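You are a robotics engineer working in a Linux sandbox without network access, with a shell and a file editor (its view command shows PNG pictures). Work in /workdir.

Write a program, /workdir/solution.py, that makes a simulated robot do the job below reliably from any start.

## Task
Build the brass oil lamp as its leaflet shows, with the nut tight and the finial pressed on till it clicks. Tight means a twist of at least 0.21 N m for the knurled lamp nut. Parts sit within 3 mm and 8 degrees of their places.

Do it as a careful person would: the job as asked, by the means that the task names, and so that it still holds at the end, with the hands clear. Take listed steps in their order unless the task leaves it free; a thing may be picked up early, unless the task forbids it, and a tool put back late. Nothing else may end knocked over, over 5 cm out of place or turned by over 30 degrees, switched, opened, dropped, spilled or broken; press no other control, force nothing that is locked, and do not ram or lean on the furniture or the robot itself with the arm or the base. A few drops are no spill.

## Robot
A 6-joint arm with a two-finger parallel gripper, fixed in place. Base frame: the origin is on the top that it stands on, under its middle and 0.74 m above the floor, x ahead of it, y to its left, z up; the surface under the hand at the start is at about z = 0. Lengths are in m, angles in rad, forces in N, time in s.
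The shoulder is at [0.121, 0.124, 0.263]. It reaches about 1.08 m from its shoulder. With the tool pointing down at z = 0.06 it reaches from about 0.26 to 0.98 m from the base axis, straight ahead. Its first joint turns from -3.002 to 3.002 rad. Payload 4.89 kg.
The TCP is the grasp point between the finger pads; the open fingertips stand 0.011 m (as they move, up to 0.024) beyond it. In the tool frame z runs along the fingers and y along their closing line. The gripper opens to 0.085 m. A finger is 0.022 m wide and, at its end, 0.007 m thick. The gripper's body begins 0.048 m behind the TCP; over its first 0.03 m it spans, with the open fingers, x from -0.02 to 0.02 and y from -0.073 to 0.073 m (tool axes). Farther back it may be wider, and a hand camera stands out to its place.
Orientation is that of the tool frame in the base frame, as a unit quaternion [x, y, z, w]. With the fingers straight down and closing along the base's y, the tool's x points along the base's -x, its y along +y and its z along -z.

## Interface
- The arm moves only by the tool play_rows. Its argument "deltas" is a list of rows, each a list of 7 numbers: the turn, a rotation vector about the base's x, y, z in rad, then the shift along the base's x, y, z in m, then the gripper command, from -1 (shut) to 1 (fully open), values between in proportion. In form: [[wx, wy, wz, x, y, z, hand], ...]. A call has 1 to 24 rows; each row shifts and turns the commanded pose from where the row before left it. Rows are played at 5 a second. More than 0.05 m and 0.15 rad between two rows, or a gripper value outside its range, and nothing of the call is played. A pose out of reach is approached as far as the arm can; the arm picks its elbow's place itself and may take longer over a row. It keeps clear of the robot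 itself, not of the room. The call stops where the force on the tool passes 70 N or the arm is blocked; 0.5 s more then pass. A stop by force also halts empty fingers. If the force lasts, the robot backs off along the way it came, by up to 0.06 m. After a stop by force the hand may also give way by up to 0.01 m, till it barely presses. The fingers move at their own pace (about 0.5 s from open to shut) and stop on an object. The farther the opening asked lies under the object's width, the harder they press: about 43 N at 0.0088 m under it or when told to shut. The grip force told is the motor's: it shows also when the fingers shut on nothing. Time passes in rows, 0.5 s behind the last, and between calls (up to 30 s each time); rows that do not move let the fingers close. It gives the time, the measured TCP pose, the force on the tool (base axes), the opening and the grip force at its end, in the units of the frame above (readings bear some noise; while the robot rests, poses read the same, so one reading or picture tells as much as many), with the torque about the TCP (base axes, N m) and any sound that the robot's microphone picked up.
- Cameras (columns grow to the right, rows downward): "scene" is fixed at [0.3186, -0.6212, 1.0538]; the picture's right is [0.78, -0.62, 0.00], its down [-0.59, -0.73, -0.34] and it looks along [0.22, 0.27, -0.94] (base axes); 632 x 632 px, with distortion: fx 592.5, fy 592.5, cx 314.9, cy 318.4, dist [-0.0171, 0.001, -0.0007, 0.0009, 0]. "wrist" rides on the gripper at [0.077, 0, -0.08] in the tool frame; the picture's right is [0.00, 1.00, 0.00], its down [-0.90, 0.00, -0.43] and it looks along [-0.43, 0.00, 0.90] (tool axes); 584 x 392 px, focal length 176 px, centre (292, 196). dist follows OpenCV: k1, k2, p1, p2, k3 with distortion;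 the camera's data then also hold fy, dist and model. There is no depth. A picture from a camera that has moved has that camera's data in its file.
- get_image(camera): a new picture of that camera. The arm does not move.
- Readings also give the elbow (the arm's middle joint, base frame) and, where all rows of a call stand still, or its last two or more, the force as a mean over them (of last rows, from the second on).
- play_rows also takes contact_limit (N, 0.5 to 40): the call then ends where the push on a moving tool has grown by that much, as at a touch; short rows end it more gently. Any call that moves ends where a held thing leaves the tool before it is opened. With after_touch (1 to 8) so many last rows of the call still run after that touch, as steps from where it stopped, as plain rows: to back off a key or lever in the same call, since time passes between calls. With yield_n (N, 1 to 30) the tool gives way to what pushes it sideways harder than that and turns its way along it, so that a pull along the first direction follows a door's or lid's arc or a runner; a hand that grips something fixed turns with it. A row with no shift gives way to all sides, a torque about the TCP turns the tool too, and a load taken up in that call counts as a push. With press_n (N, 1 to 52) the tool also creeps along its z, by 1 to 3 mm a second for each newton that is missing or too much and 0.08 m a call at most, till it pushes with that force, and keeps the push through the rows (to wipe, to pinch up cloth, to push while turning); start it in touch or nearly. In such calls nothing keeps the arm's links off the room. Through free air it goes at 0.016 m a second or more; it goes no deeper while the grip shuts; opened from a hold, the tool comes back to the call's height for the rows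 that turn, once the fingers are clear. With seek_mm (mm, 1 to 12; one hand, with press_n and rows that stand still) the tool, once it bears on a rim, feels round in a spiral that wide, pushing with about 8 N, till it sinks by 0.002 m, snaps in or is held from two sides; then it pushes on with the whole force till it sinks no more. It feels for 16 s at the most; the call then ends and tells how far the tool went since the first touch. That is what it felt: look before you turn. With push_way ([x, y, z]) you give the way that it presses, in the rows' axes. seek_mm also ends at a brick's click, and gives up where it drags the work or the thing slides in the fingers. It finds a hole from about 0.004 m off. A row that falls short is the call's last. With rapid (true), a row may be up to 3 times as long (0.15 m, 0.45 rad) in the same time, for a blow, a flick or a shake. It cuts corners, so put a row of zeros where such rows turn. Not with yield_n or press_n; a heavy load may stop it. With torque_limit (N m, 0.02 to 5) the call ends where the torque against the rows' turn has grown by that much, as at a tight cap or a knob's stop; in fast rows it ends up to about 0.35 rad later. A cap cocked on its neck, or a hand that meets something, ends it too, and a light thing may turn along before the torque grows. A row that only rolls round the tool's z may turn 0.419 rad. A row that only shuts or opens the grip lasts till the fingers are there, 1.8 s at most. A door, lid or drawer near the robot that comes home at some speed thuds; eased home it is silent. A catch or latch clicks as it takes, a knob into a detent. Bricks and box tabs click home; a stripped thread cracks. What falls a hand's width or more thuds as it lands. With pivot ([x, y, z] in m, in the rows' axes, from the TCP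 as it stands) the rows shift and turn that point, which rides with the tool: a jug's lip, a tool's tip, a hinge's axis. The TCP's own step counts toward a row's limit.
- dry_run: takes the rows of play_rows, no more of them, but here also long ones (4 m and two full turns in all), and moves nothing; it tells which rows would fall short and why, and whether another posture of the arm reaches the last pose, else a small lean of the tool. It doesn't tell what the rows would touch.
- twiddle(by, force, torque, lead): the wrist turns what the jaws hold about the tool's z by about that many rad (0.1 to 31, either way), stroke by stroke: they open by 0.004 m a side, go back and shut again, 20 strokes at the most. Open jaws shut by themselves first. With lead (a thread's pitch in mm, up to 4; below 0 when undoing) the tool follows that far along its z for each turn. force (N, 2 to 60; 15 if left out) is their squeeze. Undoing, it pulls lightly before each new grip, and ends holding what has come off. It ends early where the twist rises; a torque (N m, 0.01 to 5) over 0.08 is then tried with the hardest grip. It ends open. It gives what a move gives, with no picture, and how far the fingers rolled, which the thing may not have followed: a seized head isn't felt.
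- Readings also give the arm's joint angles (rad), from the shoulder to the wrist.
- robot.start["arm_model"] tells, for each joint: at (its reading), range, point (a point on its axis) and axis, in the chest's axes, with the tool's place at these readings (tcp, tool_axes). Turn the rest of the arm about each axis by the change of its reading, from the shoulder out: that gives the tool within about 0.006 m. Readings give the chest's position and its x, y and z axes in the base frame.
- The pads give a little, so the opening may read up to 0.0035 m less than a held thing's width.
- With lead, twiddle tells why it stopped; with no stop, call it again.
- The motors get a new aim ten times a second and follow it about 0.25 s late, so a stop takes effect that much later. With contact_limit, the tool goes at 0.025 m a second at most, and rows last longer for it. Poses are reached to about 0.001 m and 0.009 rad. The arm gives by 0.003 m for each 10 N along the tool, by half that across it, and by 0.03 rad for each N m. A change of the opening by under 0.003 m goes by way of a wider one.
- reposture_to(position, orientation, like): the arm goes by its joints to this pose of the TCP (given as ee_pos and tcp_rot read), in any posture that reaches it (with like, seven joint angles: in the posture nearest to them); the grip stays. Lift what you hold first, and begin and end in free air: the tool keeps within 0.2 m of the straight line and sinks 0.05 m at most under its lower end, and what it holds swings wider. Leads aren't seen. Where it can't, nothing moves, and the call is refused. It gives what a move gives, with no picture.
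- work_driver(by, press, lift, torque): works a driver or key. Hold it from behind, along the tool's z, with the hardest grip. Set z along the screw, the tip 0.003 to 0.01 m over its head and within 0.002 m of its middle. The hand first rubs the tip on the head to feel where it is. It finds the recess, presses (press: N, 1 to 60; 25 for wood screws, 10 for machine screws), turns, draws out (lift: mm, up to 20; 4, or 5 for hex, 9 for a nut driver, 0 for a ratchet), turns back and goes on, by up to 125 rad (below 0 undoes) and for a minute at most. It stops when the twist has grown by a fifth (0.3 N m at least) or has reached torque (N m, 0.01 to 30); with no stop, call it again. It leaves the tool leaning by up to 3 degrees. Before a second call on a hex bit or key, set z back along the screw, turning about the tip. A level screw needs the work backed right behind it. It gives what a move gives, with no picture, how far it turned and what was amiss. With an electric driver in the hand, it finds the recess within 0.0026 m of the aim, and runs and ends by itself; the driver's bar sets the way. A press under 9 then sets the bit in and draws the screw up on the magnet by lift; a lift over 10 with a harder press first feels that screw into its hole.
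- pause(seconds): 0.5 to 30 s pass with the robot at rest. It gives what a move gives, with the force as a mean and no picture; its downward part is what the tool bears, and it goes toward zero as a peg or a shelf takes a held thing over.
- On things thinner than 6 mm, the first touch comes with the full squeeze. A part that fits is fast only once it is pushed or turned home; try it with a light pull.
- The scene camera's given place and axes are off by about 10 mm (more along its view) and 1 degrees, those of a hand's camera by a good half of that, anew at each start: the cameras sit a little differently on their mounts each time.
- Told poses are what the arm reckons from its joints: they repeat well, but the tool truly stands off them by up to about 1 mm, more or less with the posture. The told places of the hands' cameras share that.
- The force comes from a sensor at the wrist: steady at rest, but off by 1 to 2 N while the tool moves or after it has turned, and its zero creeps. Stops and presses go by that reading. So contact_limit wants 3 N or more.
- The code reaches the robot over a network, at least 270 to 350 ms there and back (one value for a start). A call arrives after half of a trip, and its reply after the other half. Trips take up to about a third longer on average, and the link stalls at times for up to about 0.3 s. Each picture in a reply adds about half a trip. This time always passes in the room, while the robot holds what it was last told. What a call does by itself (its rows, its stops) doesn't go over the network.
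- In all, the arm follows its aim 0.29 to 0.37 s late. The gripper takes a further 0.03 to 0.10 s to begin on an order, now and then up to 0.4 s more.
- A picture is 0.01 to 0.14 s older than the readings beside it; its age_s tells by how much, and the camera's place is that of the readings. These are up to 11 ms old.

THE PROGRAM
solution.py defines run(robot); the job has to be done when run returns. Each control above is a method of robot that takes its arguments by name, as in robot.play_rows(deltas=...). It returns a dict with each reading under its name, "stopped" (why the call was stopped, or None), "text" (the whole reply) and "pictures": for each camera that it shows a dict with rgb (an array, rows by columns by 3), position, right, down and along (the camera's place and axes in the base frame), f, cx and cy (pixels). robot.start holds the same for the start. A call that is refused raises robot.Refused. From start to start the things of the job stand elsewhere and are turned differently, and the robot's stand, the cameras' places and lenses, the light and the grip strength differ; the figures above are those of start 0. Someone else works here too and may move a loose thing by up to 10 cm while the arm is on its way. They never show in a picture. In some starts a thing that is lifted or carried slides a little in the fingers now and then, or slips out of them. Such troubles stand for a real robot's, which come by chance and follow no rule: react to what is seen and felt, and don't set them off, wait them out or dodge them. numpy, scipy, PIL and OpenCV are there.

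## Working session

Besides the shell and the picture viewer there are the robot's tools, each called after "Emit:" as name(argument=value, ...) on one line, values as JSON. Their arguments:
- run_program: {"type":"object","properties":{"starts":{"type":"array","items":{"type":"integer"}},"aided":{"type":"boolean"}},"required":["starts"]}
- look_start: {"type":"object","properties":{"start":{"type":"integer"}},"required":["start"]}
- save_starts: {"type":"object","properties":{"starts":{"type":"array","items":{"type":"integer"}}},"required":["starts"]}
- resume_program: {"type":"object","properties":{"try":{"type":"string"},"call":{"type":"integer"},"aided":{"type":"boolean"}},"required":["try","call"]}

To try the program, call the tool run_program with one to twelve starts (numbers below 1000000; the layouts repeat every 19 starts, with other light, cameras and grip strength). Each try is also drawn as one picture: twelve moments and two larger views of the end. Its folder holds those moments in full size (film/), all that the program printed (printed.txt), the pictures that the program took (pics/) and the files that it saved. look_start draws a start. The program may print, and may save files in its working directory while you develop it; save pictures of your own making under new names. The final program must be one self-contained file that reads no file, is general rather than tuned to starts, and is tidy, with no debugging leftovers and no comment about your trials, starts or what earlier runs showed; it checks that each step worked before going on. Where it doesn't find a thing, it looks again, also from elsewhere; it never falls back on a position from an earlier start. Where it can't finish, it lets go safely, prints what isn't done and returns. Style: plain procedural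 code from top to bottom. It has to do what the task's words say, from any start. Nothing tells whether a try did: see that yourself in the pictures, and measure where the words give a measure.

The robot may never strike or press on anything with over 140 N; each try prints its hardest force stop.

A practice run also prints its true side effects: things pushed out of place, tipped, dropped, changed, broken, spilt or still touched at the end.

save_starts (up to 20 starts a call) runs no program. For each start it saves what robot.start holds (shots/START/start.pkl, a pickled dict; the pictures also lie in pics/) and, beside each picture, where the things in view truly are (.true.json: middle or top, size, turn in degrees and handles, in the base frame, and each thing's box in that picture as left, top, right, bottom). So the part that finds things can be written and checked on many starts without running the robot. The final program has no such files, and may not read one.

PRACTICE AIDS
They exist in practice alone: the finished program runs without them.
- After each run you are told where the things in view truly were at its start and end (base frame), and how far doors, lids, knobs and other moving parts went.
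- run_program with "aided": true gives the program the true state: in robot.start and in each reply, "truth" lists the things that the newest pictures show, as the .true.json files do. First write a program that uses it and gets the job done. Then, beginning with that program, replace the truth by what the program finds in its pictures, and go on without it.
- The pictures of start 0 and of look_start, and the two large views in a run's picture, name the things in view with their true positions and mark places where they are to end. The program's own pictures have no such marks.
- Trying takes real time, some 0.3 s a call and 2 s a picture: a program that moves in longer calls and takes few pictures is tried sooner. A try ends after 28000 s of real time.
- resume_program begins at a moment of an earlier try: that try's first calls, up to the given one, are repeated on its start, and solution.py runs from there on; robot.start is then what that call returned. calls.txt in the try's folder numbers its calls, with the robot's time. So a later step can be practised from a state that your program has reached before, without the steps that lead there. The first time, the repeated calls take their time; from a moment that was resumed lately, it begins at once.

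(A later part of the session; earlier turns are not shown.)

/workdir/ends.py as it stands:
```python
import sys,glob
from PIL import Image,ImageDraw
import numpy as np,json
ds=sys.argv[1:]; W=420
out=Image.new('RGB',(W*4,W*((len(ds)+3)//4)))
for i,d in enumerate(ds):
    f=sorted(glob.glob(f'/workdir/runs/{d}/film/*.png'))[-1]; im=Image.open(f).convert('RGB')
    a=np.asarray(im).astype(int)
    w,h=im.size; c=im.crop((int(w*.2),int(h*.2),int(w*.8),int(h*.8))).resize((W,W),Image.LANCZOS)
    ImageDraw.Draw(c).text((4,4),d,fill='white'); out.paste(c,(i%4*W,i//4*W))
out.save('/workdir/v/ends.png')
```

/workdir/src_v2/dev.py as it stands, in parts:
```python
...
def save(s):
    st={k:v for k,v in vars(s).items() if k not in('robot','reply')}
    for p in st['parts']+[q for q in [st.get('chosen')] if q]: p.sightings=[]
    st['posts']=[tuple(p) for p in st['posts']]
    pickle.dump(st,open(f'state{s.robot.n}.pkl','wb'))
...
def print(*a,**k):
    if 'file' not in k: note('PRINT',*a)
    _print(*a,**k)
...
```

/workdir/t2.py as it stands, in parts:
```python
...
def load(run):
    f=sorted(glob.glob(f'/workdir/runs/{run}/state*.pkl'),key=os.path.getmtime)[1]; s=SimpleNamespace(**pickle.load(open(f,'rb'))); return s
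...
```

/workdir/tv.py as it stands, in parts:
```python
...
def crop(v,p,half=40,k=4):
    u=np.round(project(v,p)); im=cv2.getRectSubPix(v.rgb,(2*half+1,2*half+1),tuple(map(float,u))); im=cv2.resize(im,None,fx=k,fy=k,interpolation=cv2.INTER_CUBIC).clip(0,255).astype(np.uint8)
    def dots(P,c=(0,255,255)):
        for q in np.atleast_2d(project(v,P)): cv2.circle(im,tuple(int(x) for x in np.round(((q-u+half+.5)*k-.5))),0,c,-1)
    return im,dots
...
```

```bash
cd /workdir && python ends.py 037_start78 037_start80 037_start81 037_start83 037_start89 && python -c "
from PIL import Image; print(Image.open('/workdir/v/ends.png').size)"
```

```text
(1680, 840)
```

View /workdir/v/ends.png

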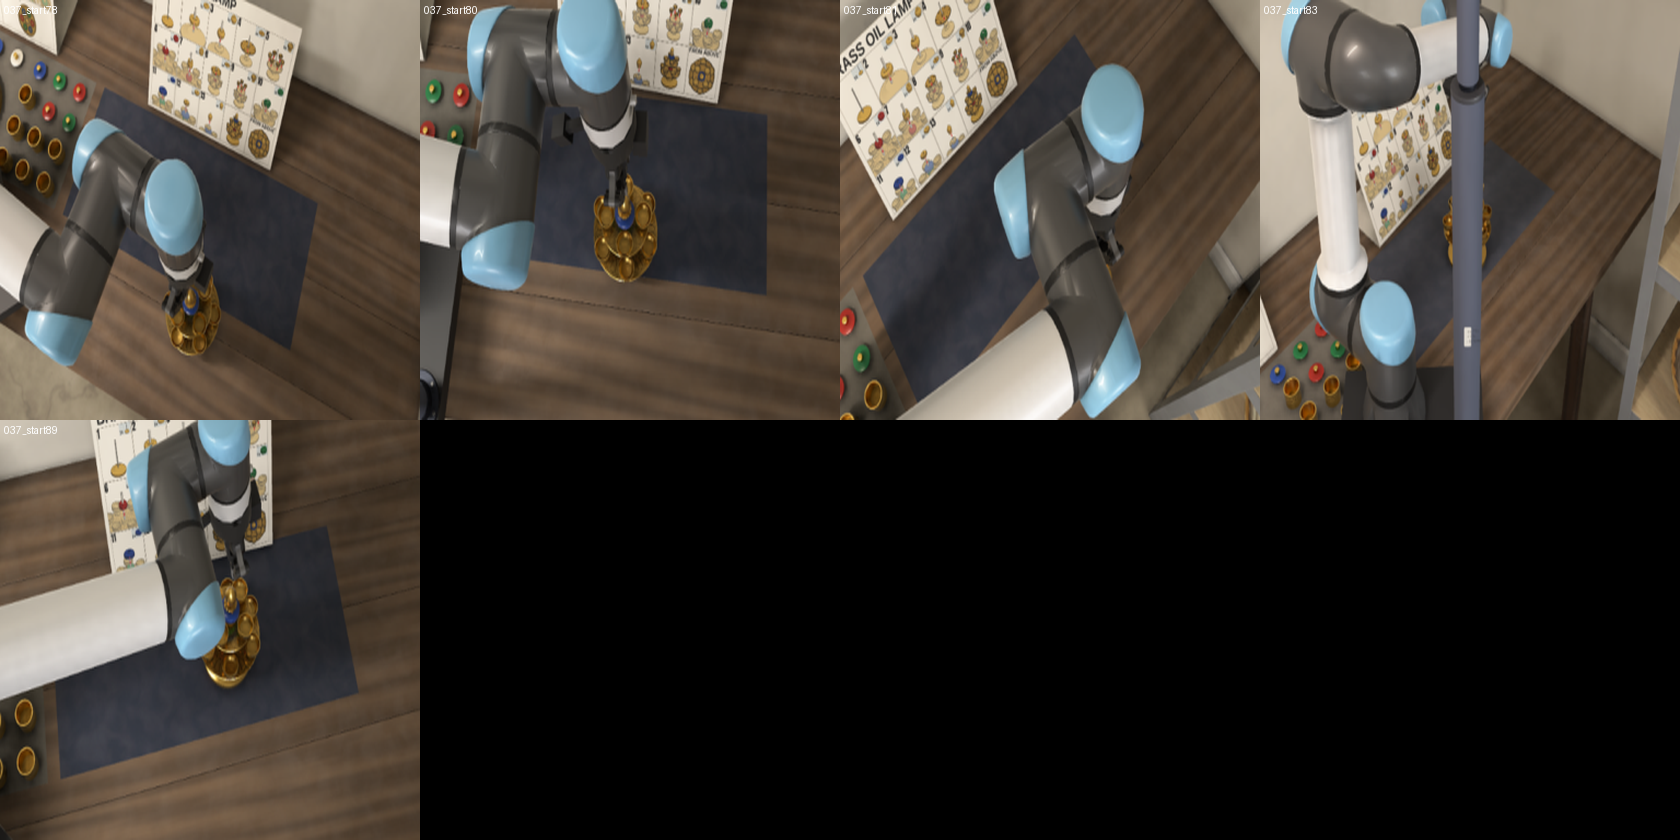

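```bash
cd /workdir && for k in 76 77 85 90 91 92 94; do d=runs/037_start$k; echo "== $k: printed: [$(cat $d/printed.txt | tr '\n' '|')] last pic: $(ls $d/pics | grep png | sort -n | tail -1)  first/last mtime: $(stat -c %y $d/solution.py | cut -c12-19) $(stat -c %y $d/pics/$(ls $d/pics | grep png | sort -n | tail -1) | cut -c12-19)"; done; for k in 78 80 81 83 89; do d=runs/037_start$k; echo "== $k last pic: $(ls $d/pics | grep png | sort -n | tail -1) $(stat -c %y $d/solution.py | cut -c12-19) $(stat -c %y $d/pics/$(ls $d/pics | grep png | sort -n | tail -1) | cut -c12-19) $(stat -c %y $d/film.png | cut -c12-19)"; done
```

```text
== 76: printed: [] last pic: 618_wrist.png  first/last mtime: 14:22:55 00:00:00
== 77: printed: [Looking again: the cup has slid in the fingers.|] last pic: 636_wrist.png  first/last mtime: 14:22:23 00:00:00
== 85: printed: [Looking again: the nut could not be taken as it stood.|] last pic: 656_wrist.png  first/last mtime: 14:22:03 00:00:00
== 90: printed: [Looking again: the cup could not be taken as it stood.|] last pic: 674_wrist.png  first/last mtime: 14:21:59 00:00:00
== 91: printed: [Looking again: the large tier finds no seat.|Looking again: the arm was stopped on its way (stopped in row 9: the held thing left the tool; the commanded pose is now the measured one).|Looking again: the arm was stopped on its way (stopped in row 8: the held thing left the tool; the commanded pose is now the measured one).|Looking again: a cup does not stand on its pin.|] last pic: 625_wrist.png  first/last mtime: 14:22:53 00:00:00
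== 92: printed: [Looking again: the cup could not be taken as it stood.|] last pic: 615_wrist.png  first/last mtime: 14:23:00 00:00:00
== 94: printed: [Looking again: the cup is not where it was.|Looking again: the cup has slipped out of the fingers.|Looking again: the cup has slid in the fingers.|Looking again: the cup is not where it was.|Looking again: the small tier has slipped out of the fingers.|] last pic: 604_wrist.png  first/last mtime: 14:22:59 00:00:00
== 78 last pic: 711_wrist.png 14:22:03 00:00:00 00:00:00
== 80 last pic: 857_wrist.png 14:22:28 00:00:00 00:00:00
== 81 last pic: 724_wrist.png 14:22:29 00:00:00 00:00:00
== 83 last pic: 650_wrist.png 14:22:04 00:00:00 00:00:00
== 89 last pic: 749_wrist.png 14:22:28 00:00:00 00:00:00
```

```bash
cd /workdir && python - <<'E'
import glob,re,json
from PIL import Image,ImageDraw
ks=[76,77,85,90,91,92,94,81]
out=Image.new('RGB',(584*3,392*3))
for i,k in enumerate(ks):
    fs=sorted(glob.glob(f'runs/037_start{k}/pics/*_wrist.png'),key=lambda f:int(re.findall(r'(\d+)_wrist',f)[0]))
    f=fs[-1] if k!=81 else fs[-6]
    im=Image.open(f).convert('RGB'); ImageDraw.Draw(im).text((4,4),f[5:],fill='yellow'); out.paste(im,(i%3*584,i//3*392))
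    j=json.load(open(f[:-4]+'.json')); print(k,f[-14:],{a:b for a,b in j.items() if a in('position','time','age_s')})
out.save('v/a.png')
E
ls runs/037_start78/pics | grep png | sort -n | tail -12 | tr '\n' ' '; grep -n twiddle runs/037_start*/calls.txt | cut -c1-80
```

```text
76 /618_wrist.png {'position': [0.5846, -0.1092, 0.1077], 'age_s': 0.036}
77 /636_wrist.png {'position': [0.4659, -0.1615, 0.1875], 'age_s': 0.122}
85 /656_wrist.png {'position': [0.461, -0.771, 0.3225], 'age_s': 0.042}
90 /674_wrist.png {'position': [0.4982, -0.346, 0.2941], 'age_s': 0.03}
91 /625_wrist.png {'position': [0.54, -0.2547, 0.2106], 'age_s': 0.094}
92 /615_wrist.png {'position': [0.6963, -0.3561, 0.3086], 'age_s': 0.044}
94 /604_wrist.png {'position': [0.496, -0.7507, 0.2827], 'age_s': 0.031}
81 /697_wrist.png {'position': [0.4611, -0.3677, 0.3132], 'age_s': 0.022}
643_wrist.png 645_wrist.png 648_wrist.png 658_wrist.png 668_wrist.png 677_wrist.png 686_wrist.png 698_wrist.png 700_wrist.png 702_wrist.png 705_wrist.png 711_wrist.png runs/037_start78/calls.txt:636:636 1378.1 s twiddle
runs/037_start78/calls.txt:637:637 1431.5 s twiddle
runs/037_start78/calls.txt:638:638 1494.8 s twiddle
runs/037_start80/calls.txt:777:777 1856.8 s twiddle
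runs/037_start80/calls.txt:778:778 1910.4 s twiddle
runs/037_start80/calls.txt:779:779 1962.6 s twiddle
runs/037_start80/calls.txt:780:780 1978.9 s twiddle
runs/037_start81/calls.txt:648:648 1497.2 s twiddle
runs/037_start81/calls.txt:649:649 1550.5 s twiddle
runs/037_start81/calls.txt:650:650 1612.1 s twiddle
runs/037_start81/calls.txt:651:651 1628.2 s twiddle
runs/037_start83/calls.txt:576:576 1244.9 s twiddle
runs/037_start83/calls.txt:577:577 1296.1 s twiddle
runs/037_start83/calls.txt:578:578 1357.4 s twiddle
runs/037_start83/calls.txt:579:579 1373.8 s twiddle
runs/037_start89/calls.txt:673:673 1507.6 s twiddle
runs/037_start89/calls.txt:674:674 1557.8 s twiddle
runs/037_start89/calls.txt:675:675 1629.0 s twiddle
```

View /workdir/v/a.png

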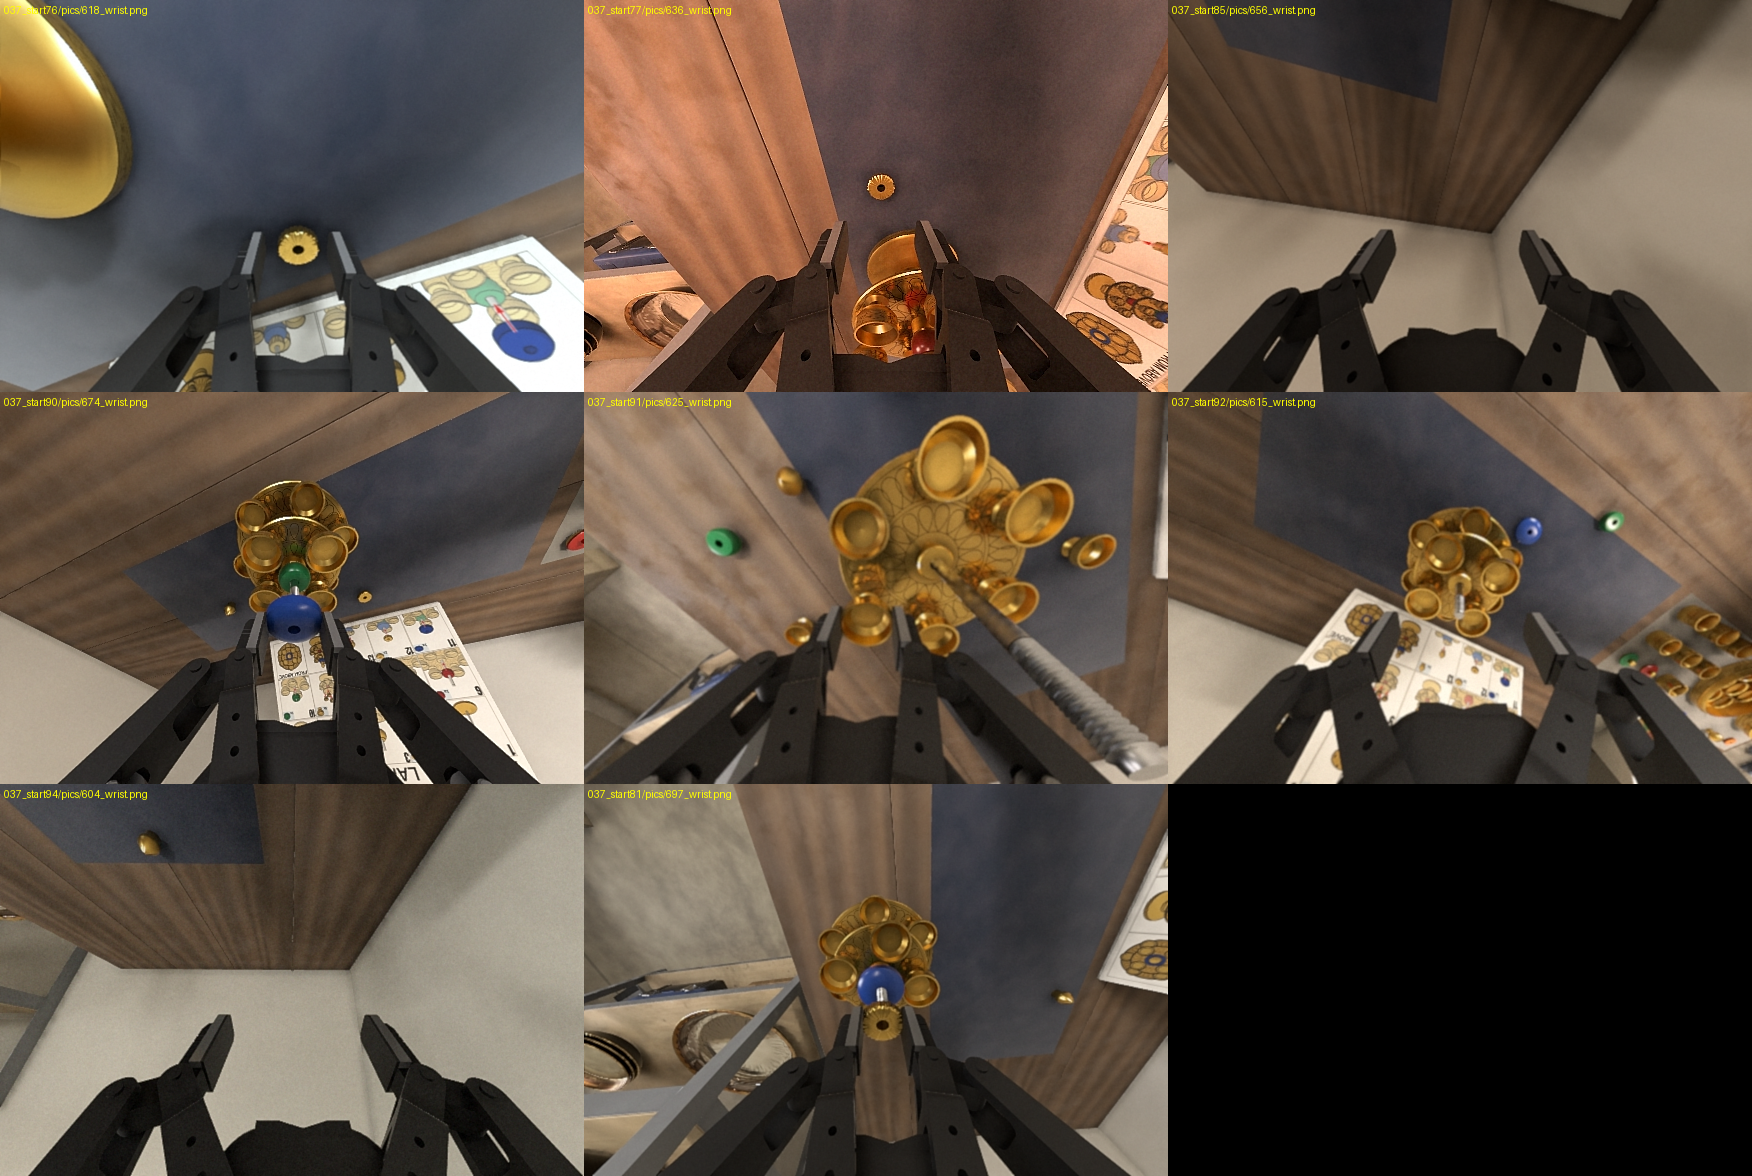

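```bash
cd /workdir
nohup bash -c 'for i in $(seq 1 240); do echo "$(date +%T) $(free -m | awk "/Mem/{print \$3}") $(ps -eo rss,comm | awk "/python/{printf \"%d \", \$1/1024}")"; sleep 30; done' > v/mem.txt 2>&1 &
sleep 1; cat v/mem.txt; md5sum solution.py final_v2.py
```

```text
15:16:13 378 23 
ee199f04b97ea70c53d197d82871d7fd  solution.py
ee199f04b97ea70c53d197d82871d7fd  final_v2.py
```

Emit:
run_program(starts=[95,96,123,128,129,130,132], aided=false)

```text
start 95: the program ran to its end; ended at 1756 s after 750 calls; force stops 0; side effects: none; picture: runs/038_start95/film.png
truly, at the start (base frame, m): lamp foot middle [0.617, -0.26, 0.1], turned -45.0 degrees; wide brass collar middle [0.591, -0.046, 0.007], turned 96.0 degrees; large baluster middle [0.85, -0.374, 0.016], turned 67.0 degrees; large lamp tier middle [0.435, -0.095, 0.008], turned -42.0 degrees; oil cup middle [0.808, -0.295, 0.014], turned 137.0 degrees; oil cup middle [0.757, -0.676, 0.014], turned -58.0 degrees; oil cup middle [0.613, -0.413, 0.014], turned 125.0 degrees; oil cup middle [0.489, -0.37, 0.014], turned 88.0 degrees; oil cup middle [0.633, -0.578, 0.014], turned -145.0 degrees; oil cup middle [0.751, -0.45, 0.014], turned -72.0 degrees; red enamel bead middle [0.729, -0.162, 0.009], turned -81.0 degrees; small baluster middle [0.792, -0.222, 0.012], turned 155.0 degrees; small lamp tier middle [0.517, 0.095, 0.008], turned -35.0 degrees; oil cup middle [0.637, -0.141, 0.014], turned -5.0 degrees; oil cup middle [0.746, -0.367, 0.014], turned -115.0 degrees; oil cup middle [0.882, -0.507, 0.014], turned -158.0 degrees
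truly, at the end (base frame, m): lamp foot middle [0.617, -0.26, 0.1], turned -45.0 degrees; large lamp tier middle [0.617, -0.26, 0.08], turned -17.0 degrees; oil cup middle [0.657, -0.304, 0.09], turned 166.0 degrees; oil cup middle [0.675, -0.247, 0.09], turned -120.0 degrees; oil cup middle [0.626, -0.222, 0.147], turned 95.0 degrees; oil cup middle [0.578, -0.251, 0.147], turned 141.0 degrees; oil cup middle [0.577, -0.216, 0.09], turned -109.0 degrees; oil cup middle [0.559, -0.274, 0.09], turned -66.0 degrees; small lamp tier middle [0.617, -0.26, 0.137], turned -59.0 degrees; oil cup middle [0.607, -0.3, 0.147], turned -21.0 degrees; oil cup middle [0.599, -0.317, 0.09], turned -87.0 degrees; oil cup middle [0.635, -0.203, 0.09], turned -167.0 degrees; oil cup middle [0.656, -0.27, 0.147], turned 91.0 degrees; blue enamel canopy middle [0.617, -0.26, 0.168], turned -173.0 degrees; knurled lamp nut middle [0.617, -0.26, 0.181], turned -141.0 degrees; pointed finial middle [0.617, -0.26, 0.208], turned -40.0 degrees
Looking again: the large baluster is not where it was.
Looking again: the small tier has slipped out of the fingers.
The lamp is built.

start 96: the program ran to its end; ended at 1528 s after 656 calls; force stops 0; side effects: none; picture: runs/038_start96/film.png
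truly, at the start (base frame, m): lamp foot middle [0.622, -0.291, 0.1], turned -143.0 degrees; wide brass collar middle [0.462, -0.421, 0.007], turned 57.0 degrees; large baluster middle [0.668, -0.606, 0.016], turned 79.0 degrees; large lamp tier middle [0.329, -0.156, 0.008], turned 17.0 degrees; oil cup middle [0.633, -0.471, 0.014], turned -169.0 degrees; oil cup middle [0.793, -0.207, 0.014], turned 153.0 degrees; oil cup middle [0.808, -0.344, 0.014], turned -72.0 degrees; oil cup middle [0.688, -0.191, 0.014], turned -23.0 degrees; oil cup middle [0.798, -0.487, 0.014], turned 107.0 degrees; oil cup middle [0.838, -0.424, 0.014], turned 118.0 degrees; red enamel bead middle [0.647, -0.142, 0.009], turned -63.0 degrees; small baluster middle [0.986, -0.504, 0.012], turned 100.0 degrees; small lamp tier middle [0.517, -0.052, 0.008], turned 161.0 degrees; oil cup middle [0.543, -0.465, 0.014], turned 114.0 degrees; oil cup middle [0.973, -0.355, 0.014], turned -124.0 degrees; oil cup middle [0.774, -0.271, 0.014], turned -144.0 degrees
truly, at the end (base frame, m): lamp foot middle [0.622, -0.291, 0.1], turned -143.0 degrees; large lamp tier middle [0.622, -0.291, 0.08], turned 89.0 degrees; oil cup middle [0.615, -0.252, 0.147], turned -180.0 degrees; oil cup middle [0.661, -0.285, 0.147], turned 100.0 degrees; oil cup middle [0.591, -0.341, 0.09], turned -89.0 degrees; oil cup middle [0.582, -0.298, 0.147], turned 73.0 degrees; oil cup middle [0.593, -0.239, 0.09], turned 119.0 degrees; oil cup middle [0.653, -0.24, 0.09], turned 84.0 degrees; small lamp tier middle [0.622, -0.291, 0.137], turned 145.0 degrees; oil cup middle [0.628, -0.331, 0.147], turned 99.0 degrees; oil cup middle [0.682, -0.292, 0.09], turned 149.0 degrees; oil cup middle [0.65, -0.343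, 0.09], turned -39.0 degrees; oil cup middle [0.562, -0.29, 0.09], turned 131.0 degrees; blue enamel canopy middle [0.622, -0.291, 0.168], turned -133.0 degrees; knurled lamp nut middle [0.622, -0.291, 0.181], turned -165.0 degrees; pointed finial middle [0.622, -0.291, 0.208], turned -73.0 degrees
Looking again: the cup is not where it was.
The lamp is built.

start 123: the program ran to its end; ended at 2017 s after 832 calls; force stops 0; side effects: none; picture: runs/038_start123/film.png
truly, at the start (base frame, m): lamp foot middle [0.255, -0.52, 0.1], turned -89.0 degrees; wide brass collar middle [0.084, -0.38, 0.007], turned 108.0 degrees; large baluster middle [0.206, -0.75, 0.016], turned 82.0 degrees; large lamp tier middle [0.2, -0.245, 0.008], turned 94.0 degrees; oil cup middle [0.184, -0.629, 0.014], turned 70.0 degrees; oil cup middle [0.21, -0.95, 0.014], turned 18.0 degrees; oil cup middle [0.296, -0.715, 0.014], turned -84.0 degrees; oil cup middle [0.306, -0.622, 0.014], turned -147.0 degrees; oil cup middle [0.411, -0.822, 0.014], turned 124.0 degrees; oil cup middle [-0.005, -0.576, 0.014], turned -120.0 degrees; red enamel bead middle [0.117, -0.543, 0.009], turned -113.0 degrees; small baluster middle [0.442, -0.892, 0.012], turned 2.0 degrees; small lamp tier middle [0.502, -0.204, 0.008], turned -13.0 degrees; oil cup middle [0.383, -0.412, 0.014], turned -43.0 degrees; oil cup middle [0.248, -0.845, 0.014], turned 106.0 degrees; oil cup middle [0.369, -0.68, 0.014], turned -175.0 degrees
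truly, at the end (base frame, m): lamp foot middle [0.255, -0.52, 0.1], turned -89.0 degrees; large lamp tier middle [0.255, -0.52, 0.08], turned 126.0 degrees; oil cup middle [0.275, -0.554, 0.147], turned -111.0 degrees; oil cup middle [0.309, -0.544, 0.09], turned -36.0 degrees; oil cup middle [0.206, -0.555, 0.09], turned -91.0 degrees; oil cup middle [0.29, -0.5, 0.147], turned -28.0 degrees; oil cup middle [0.303, -0.485, 0.09], turned 114.0 degrees; oil cup middle [0.236, -0.485, 0.147], turned -147.0 degrees; small lamp tier middle [0.255, -0.52, 0.137], turned -105.0 degrees; oil cup middle [0.221, -0.54, 0.147], turned -156.0 degrees; oil cup middle [0.2, -0.496, 0.09], turned 121.0 degrees; oil cup middle [0.261, -0.579, 0.09], turned 147.0 degrees; oil cup middle [0.249, -0.461, 0.09], turned -62.0 degrees; blue enamel canopy middle [0.255, -0.52, 0.168], turned 74.0 degrees; knurled lamp nut middle [0.255, -0.52, 0.181], turned -30.0 degrees; pointed finial middle [0.255, -0.52, 0.208], turned 59.0 degrees
Looking again: the fingers did not close on the large tier.
Looking again: the cup has slipped out of the fingers.
Looking again: the cup could not be taken as it stood.
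Looking again: the arm was stopped on its way (stopped in row 1: the held thing left the tool; the commanded pose is now the measured one).
Looking again: the cup could not be taken as it stood.
The lamp is built.

start 128: the program ran to its end; ended at 1869 s after 718 calls; force stops 0; side effects: none; picture: runs/038_start128/film.png
truly, at the start (base frame, m): lamp foot middle [0.587, -0.308, 0.1], turned 34.0 degrees; wide brass collar middle [0.635, -0.175, 0.007], turned 21.0 degrees; large baluster middle [0.867, -0.279, 0.016], turned 62.0 degrees; large lamp tier middle [0.345, -0.111, 0.008], turned -79.0 degrees; oil cup middle [0.964, -0.445, 0.014], turned 99.0 degrees; oil cup middle [0.737, -0.285, 0.014], turned 142.0 degrees; oil cup middle [0.42, -0.345, 0.014], turned 29.0 degrees; oil cup middle [0.825, -0.564, 0.014], turned -158.0 degrees; oil cup middle [0.541, -0.421, 0.014], turned 19.0 degrees; oil cup middle [0.676, -0.42, 0.014], turned 129.0 degrees; red enamel bead middle [0.473, -0.185, 0.009], turned 174.0 degrees; small baluster middle [0.769, -0.43, 0.012], turned -64.0 degrees; small lamp tier middle [0.491, 0.049, 0.008], turned -39.0 degrees; oil cup middle [0.759, -0.18, 0.014], turned 127.0 degrees; oil cup middle [0.901, -0.34, 0.014], turned -106.0 degrees; oil cup middle [0.978, -0.259, 0.014], turned -51.0 degrees
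truly, at the end (base frame, m): large lamp tier middle [0.587, -0.307, 0.08], turned -23.0 degrees; oil cup middle [0.646, -0.3, 0.09], turned 16.0 degrees; oil cup middle [0.552, -0.259, 0.09], turned 164.0 degrees; oil cup middle [0.57, -0.343, 0.147], turned -18.0 degrees; oil cup middle [0.61, -0.253, 0.09], turned 149.0 degrees; oil cup middle [0.551, -0.29, 0.147], turned -65.0 degrees; oil cup middle [0.624, -0.355, 0.09], turned 157.0 degrees; small lamp tier middle [0.587, -0.307, 0.137], turned -70.0 degrees; oil cup middle [0.623, -0.324, 0.147], turned 51.0 degrees; oil cup middle [0.528, -0.314, 0.09], turned -116.0 degrees; oil cup middle [0.605, -0.271, 0.147], turned -18.0 degrees; oil cup middle [0.564, -0.362, 0.09], turned 83.0 degrees; blue enamel canopy middle [0.587, -0.307, 0.168], turned 89.0 degrees; knurled lamp nut middle [0.587, -0.308, 0.181], turned 40.0 degrees; pointed finial middle [0.587, -0.308, 0.208], turned -78.0 degrees; lamp leaflet middle [0.83, -0.025, 0.133], turned -47.0 degrees
Looking again: the large baluster is not where it was.
Looking again: the cup could not be taken as it stood.
The lamp is built.

start 129: the program ran to its end; ended at 1598 s after 693 calls; force stops 0; side effects: none; picture: runs/038_start129/film.png
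truly, at the start (base frame, m): lamp foot middle [0.6, -0.282, 0.1], turned -53.0 degrees; wide brass collar middle [0.658, -0.408, 0.007], turned -86.0 degrees; large baluster middle [0.66, -0.517, 0.016], turned -98.0 degrees; large lamp tier middle [0.379, -0.118, 0.008], turned -41.0 degrees; oil cup middle [0.785, -0.237, 0.014], turned -64.0 degrees; oil cup middle [0.488, -0.438, 0.014], turned -43.0 degrees; oil cup middle [1.001, -0.413, 0.014], turned 118.0 degrees; oil cup middle [0.742, -0.457, 0.014], turned 30.0 degrees; oil cup middle [0.822, -0.343, 0.014], turned -42.0 degrees; oil cup middle [0.797, -0.52, 0.014], turned 53.0 degrees; red enamel bead middle [0.562, -0.004, 0.009], turned 58.0 degrees; small baluster middle [0.728, -0.304, 0.012], turned -56.0 degrees; small lamp tier middle [0.483, 0.072, 0.008], turned -149.0 degrees; oil cup middle [1.028, -0.361, 0.014], turned 130.0 degrees; oil cup middle [1.003, -0.244, 0.014], turned -76.0 degrees; oil cup middle [0.9, -0.505, 0.014], turned 45.0 degrees
truly, at the end (base frame, m): lamp foot middle [0.6, -0.282, 0.1], turned -53.0 degrees; large lamp tier middle [0.6, -0.282, 0.08], turned 11.0 degrees; oil cup middle [0.571, -0.307, 0.147], turned -148.0 degrees; oil cup middle [0.627, -0.312, 0.147], turned -20.0 degrees; oil cup middle [0.646, -0.242, 0.09], turned 64.0 degrees; oil cup middle [0.575, -0.251, 0.147], turned 35.0 degrees; oil cup middle [0.631, -0.255, 0.147], turned 3.0 degrees; oil cup middle [0.611, -0.341, 0.09], turned 61.0 degrees; small lamp tier middle [0.601, -0.282, 0.137], turned 176.0 degrees; oil cup middle [0.656, -0.301, 0.09], turned 0.0 degrees; oil cup middle [0.544, -0.262, 0.09], turned -174.0 degrees; oil cup middle [0.59, -0.223, 0.09], turned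 34.0 degrees; oil cup middle [0.555, -0.321, 0.09], turned 28.0 degrees; blue enamel canopy middle [0.601, -0.282, 0.168], turned 130.0 degrees; knurled lamp nut middle [0.6, -0.282, 0.181], turned 39.0 degrees; pointed finial middle [0.6, -0.282, 0.208], turned 153.0 degrees
Looking again: the arm was stopped on its way (stopped in row 8: the held thing left the tool; the commanded pose is now the measured one).
The lamp is built.

start 130: the program ran to its end; ended at 2050 s after 881 calls; force stops 0; side effects: none; picture: runs/038_start130/film.png
truly, at the start (base frame, m): lamp foot middle [0.721, -0.344, 0.1], turned 151.0 degrees; wide brass collar middle [0.84, -0.261, 0.007], turned 101.0 degrees; large baluster middle [0.866, -0.407, 0.016], turned 65.0 degrees; large lamp tier middle [0.375, -0.135, 0.008], turned -49.0 degrees; oil cup middle [1.044, -0.375, 0.014], turned -97.0 degrees; oil cup middle [0.856, -0.51, 0.014], turned -97.0 degrees; oil cup middle [0.916, -0.319, 0.014], turned 59.0 degrees; oil cup middle [0.969, -0.462, 0.014], turned -132.0 degrees; oil cup middle [0.651, -0.456, 0.014], turned 133.0 degrees; oil cup middle [0.58, -0.534, 0.014], turned 146.0 degrees; red enamel bead middle [0.54, -0.206, 0.009], turned -22.0 degrees; small baluster middle [0.798, -0.475, 0.012], turned -176.0 degrees; small lamp tier middle [0.517, 0.019, 0.008], turned 157.0 degrees; oil cup middle [0.54, -0.424, 0.014], turned -55.0 degrees; oil cup middle [0.582, -0.613, 0.014], turned -35.0 degrees; oil cup middle [0.797, -0.577, 0.014], turned -52.0 degrees
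truly, at the end (base frame, m): lamp foot middle [0.721, -0.281, 0.1], turned 153.0 degrees; large lamp tier middle [0.722, -0.281, 0.08], turned 33.0 degrees; oil cup middle [0.781, -0.277, 0.09], turned 158.0 degrees; oil cup middle [0.689, -0.231, 0.09], turned -91.0 degrees; oil cup middle [0.695, -0.334, 0.09], turned 22.0 degrees; oil cup middle [0.749, -0.228, 0.09], turned -161.0 degrees; oil cup middle [0.696, -0.251, 0.147], turned 150.0 degrees; oil cup middle [0.752, -0.256, 0.147], turned -150.0 degrees; small lamp tier middle [0.721, -0.281, 0.137], turned 174.0 degrees; oil cup middle [0.69, -0.307, 0.147], turned 29.0 degrees; oil cup middle [0.754, -0.331, 0.09], turned 139.0 degrees; oil cup middle [0.662, -0.283, 0.09], turned -36.0 degrees; oil cup middle [0.747, -0.313, 0.147], turned 142.0 degrees; blue enamel canopy middle [0.721, -0.281, 0.168], turned 87.0 degrees; knurled lamp nut middle [0.721, -0.281, 0.181], turned 36.0 degrees; pointed finial middle [0.721, -0.281, 0.208], turned -41.0 degrees
Looking again: the cup could not be taken as it stood.
Looking again: the cup has slipped out of the fingers.
Looking again: the small tier has slipped out of the fingers.
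Looking again: the small tier has slid in the fingers.
Looking again: the small tier has slid in the fingers.
Looking again: the small tier has slipped out of the fingers.
The lamp is built.

start 132: the program ran to its end; ended at 1705 s after 688 calls; force stops 0; side effects: none; picture: runs/038_start132/film.png
truly, at the start (base frame, m): lamp foot middle [0.154, -0.528, 0.1], turned 162.0 degrees; wide brass collar middle [0.091, -0.719, 0.007], turned 0.0 degrees; large baluster middle [0.21, -0.826, 0.016], turned 79.0 degrees; large lamp tier middle [0.212, -0.252, 0.008], turned -98.0 degrees; oil cup middle [0.379, -0.844, 0.014], turned 146.0 degrees; oil cup middle [0.417, -0.714, 0.014], turned 82.0 degrees; oil cup middle [0.354, -0.914, 0.014], turned 23.0 degrees; oil cup middle [0.046, -0.872, 0.014], turned -110.0 degrees; oil cup middle [0.299, -0.787, 0.014], turned -146.0 degrees; oil cup middle [0.307, -0.566, 0.014], turned -168.0 degrees; red enamel bead middle [0.264, -0.621, 0.009], turned -4.0 degrees; small baluster middle [0.362, -0.765, 0.012], turned 79.0 degrees; small lamp tier middle [0.393, -0.277, 0.008], turned 0.0 degrees; oil cup middle [0.21, -0.92, 0.014], turned -78.0 degrees; oil cup middle [0.491, -0.911, 0.014], turned 11.0 degrees; oil cup middle [0.335, -0.647, 0.014], turned 10.0 degrees
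truly, at the end (base frame, m): lamp foot middle [0.154, -0.528, 0.1], turned 162.0 degrees; large lamp tier middle [0.154, -0.528, 0.08], turned 111.0 degrees; oil cup middle [0.099, -0.55, 0.09], turned 113.0 degrees; oil cup middle [0.194, -0.524, 0.147], turned -62.0 degrees; oil cup middle [0.164, -0.469, 0.09], turned -25.0 degrees; oil cup middle [0.145, -0.588, 0.09], turned -80.0 degrees; oil cup middle [0.201, -0.566, 0.09], turned -109.0 degrees; oil cup middle [0.115, -0.532, 0.147], turned -161.0 degrees; small lamp tier middle [0.154, -0.528, 0.137], turned -39.0 degrees; oil cup middle [0.108, -0.491, 0.09], turned -78.0 degrees; oil cup middle [0.21, -0.507, 0.09], turned -20.0 degrees; oil cup middle [0.15, -0.488, 0.147], turned -13.0 degrees; oil cup middle [0.158, -0.568, 0.147], turned 103.0 degrees; blue enamel canopy middle [0.154, -0.528, 0.168], turned 68.0 degrees; knurled lamp nut middle [0.154, -0.528, 0.181], turned -101.0 degrees; pointed finial middle [0.154, -0.528, 0.208], turned 10.0 degrees
Looking again: the fingers did not close on the large tier.
Looking again: the large tier could not be taken as it stood.
The lamp is built.
```

```bash
cd /workdir; pkill -f "seq 1 240"; awk 'NR%8==2' v/mem.txt | cut -c1-120 | head -12; python - <<'E'
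import glob,re,json
from PIL import Image,ImageDraw
ds=[f'037_start{k}' for k in (78,80,81,83,89)]+[f'038_start{k}' for k in (95,96,123,128,129,130,132)]
W=440
out=Image.new('RGB',(W*4,W*3))
for i,d in enumerate(ds):
    fs=sorted(glob.glob(f'runs/{d}/pics/*_wrist.png'),key=lambda f:int(re.findall(r'(\d+)_wrist',f)[0]))
    im=Image.open(fs[-1]).convert('RGB').crop((172,50,412,290)).resize((W,W),Image.LANCZOS); ImageDraw.Draw(im).text((4,4),d,fill='yellow'); out.paste(im,(i%4*W,i//4*W))
out.save('v/a.png')
E
```

```text
15:16:43 371 23 
15:20:43 2137 23 15 314 15 297 15 295 15 299 14 315 15 279 15 265 
15:24:43 2502 23 15 372 15 350 15 333 15 317 15 371 15 334 15 322 
15:28:44 2561 23 15 372 15 350 15 333 15 371 15 371 15 334 15 326 
15:32:44 2590 23 15 372 15 351 15 333 15 371 15 375 15 366 15 326 
15:36:44 2619 23 15 370 15 363 15 343 15 371 15 375 15 375 15 330 
15:40:44 2640 23 15 369 15 375 15 342 15 371 15 371 15 370 15 332 
15:44:44 2311 23 15 369 15 367 15 342 15 371 15 15 370 15 348 
15:48:45 1343 23 15 371 15 373 15 15 345 
15:52:45 390 23 15 15 
```

View /workdir/v/a.png

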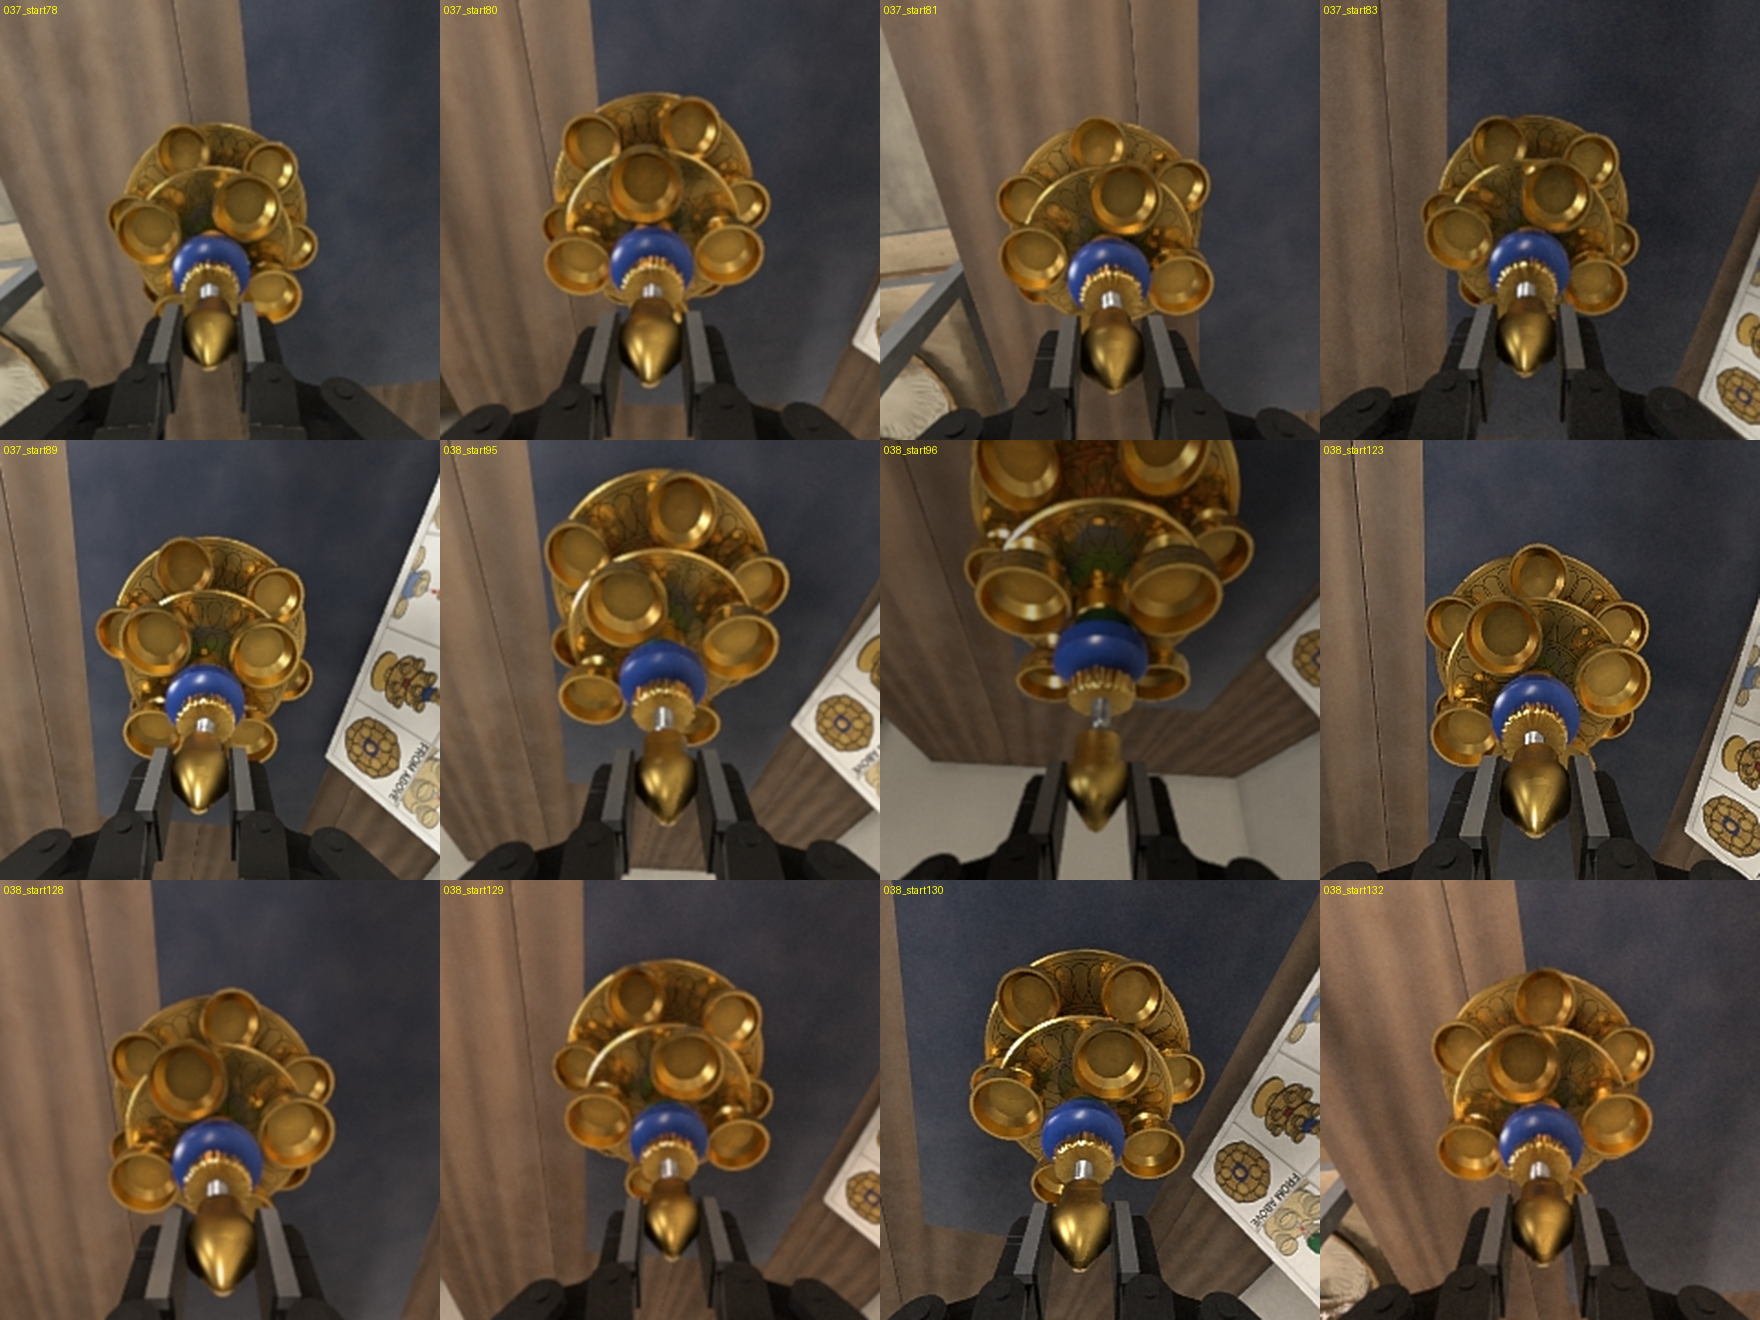

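```bash
cd /workdir && ls runs/034_start39/pics | head -8; cat runs/034_start39/pics/$(ls runs/034_start39/pics | grep "wrist.json" | sed -n 2p) | cut -c1-600; echo; sed -n 3p runs/034_start39/log.jsonl | python -c "
import sys,json; d=json.loads(sys.stdin.read()); print(d['n'],d['call'],list(d['r']))"; ls runs/034_start39/pics | grep -c scene.png; ls runs/034_start39/pics | grep -c wrist.png; grep -c get_image runs/034_start39/calls.txt; ls shots | head -30 | tr '\n' ' '; diff <(cat src_run034/a_arm.py src_run034/b_eye.py src_run034/c_job.py) final_v1.py | grep -c '^[<>]'
```

```text
000_scene.json
000_scene.png
000_wrist.json
000_wrist.png
004_wrist.json
004_wrist.png
010_wrist.json
010_wrist.png
{"position": [0.4043, -0.1888, 0.4804], "right": [0.4772, 0.8788, 0.0002], "down": [0.7923, -0.4303, 0.4325], "along": [0.3802, -0.2062, -0.9016], "f": 175.5, "cx": 292.0, "cy": 196.0, "age_s": 0.053}

3 get_image ['stopped', 'taken', 'truth']
1
160
159
0 1 10 100 101 102 103 104 105 106 107 108 109 11 110 111 112 113 114 115 116 117 118 119 12 13 14 15 16 17 6
```

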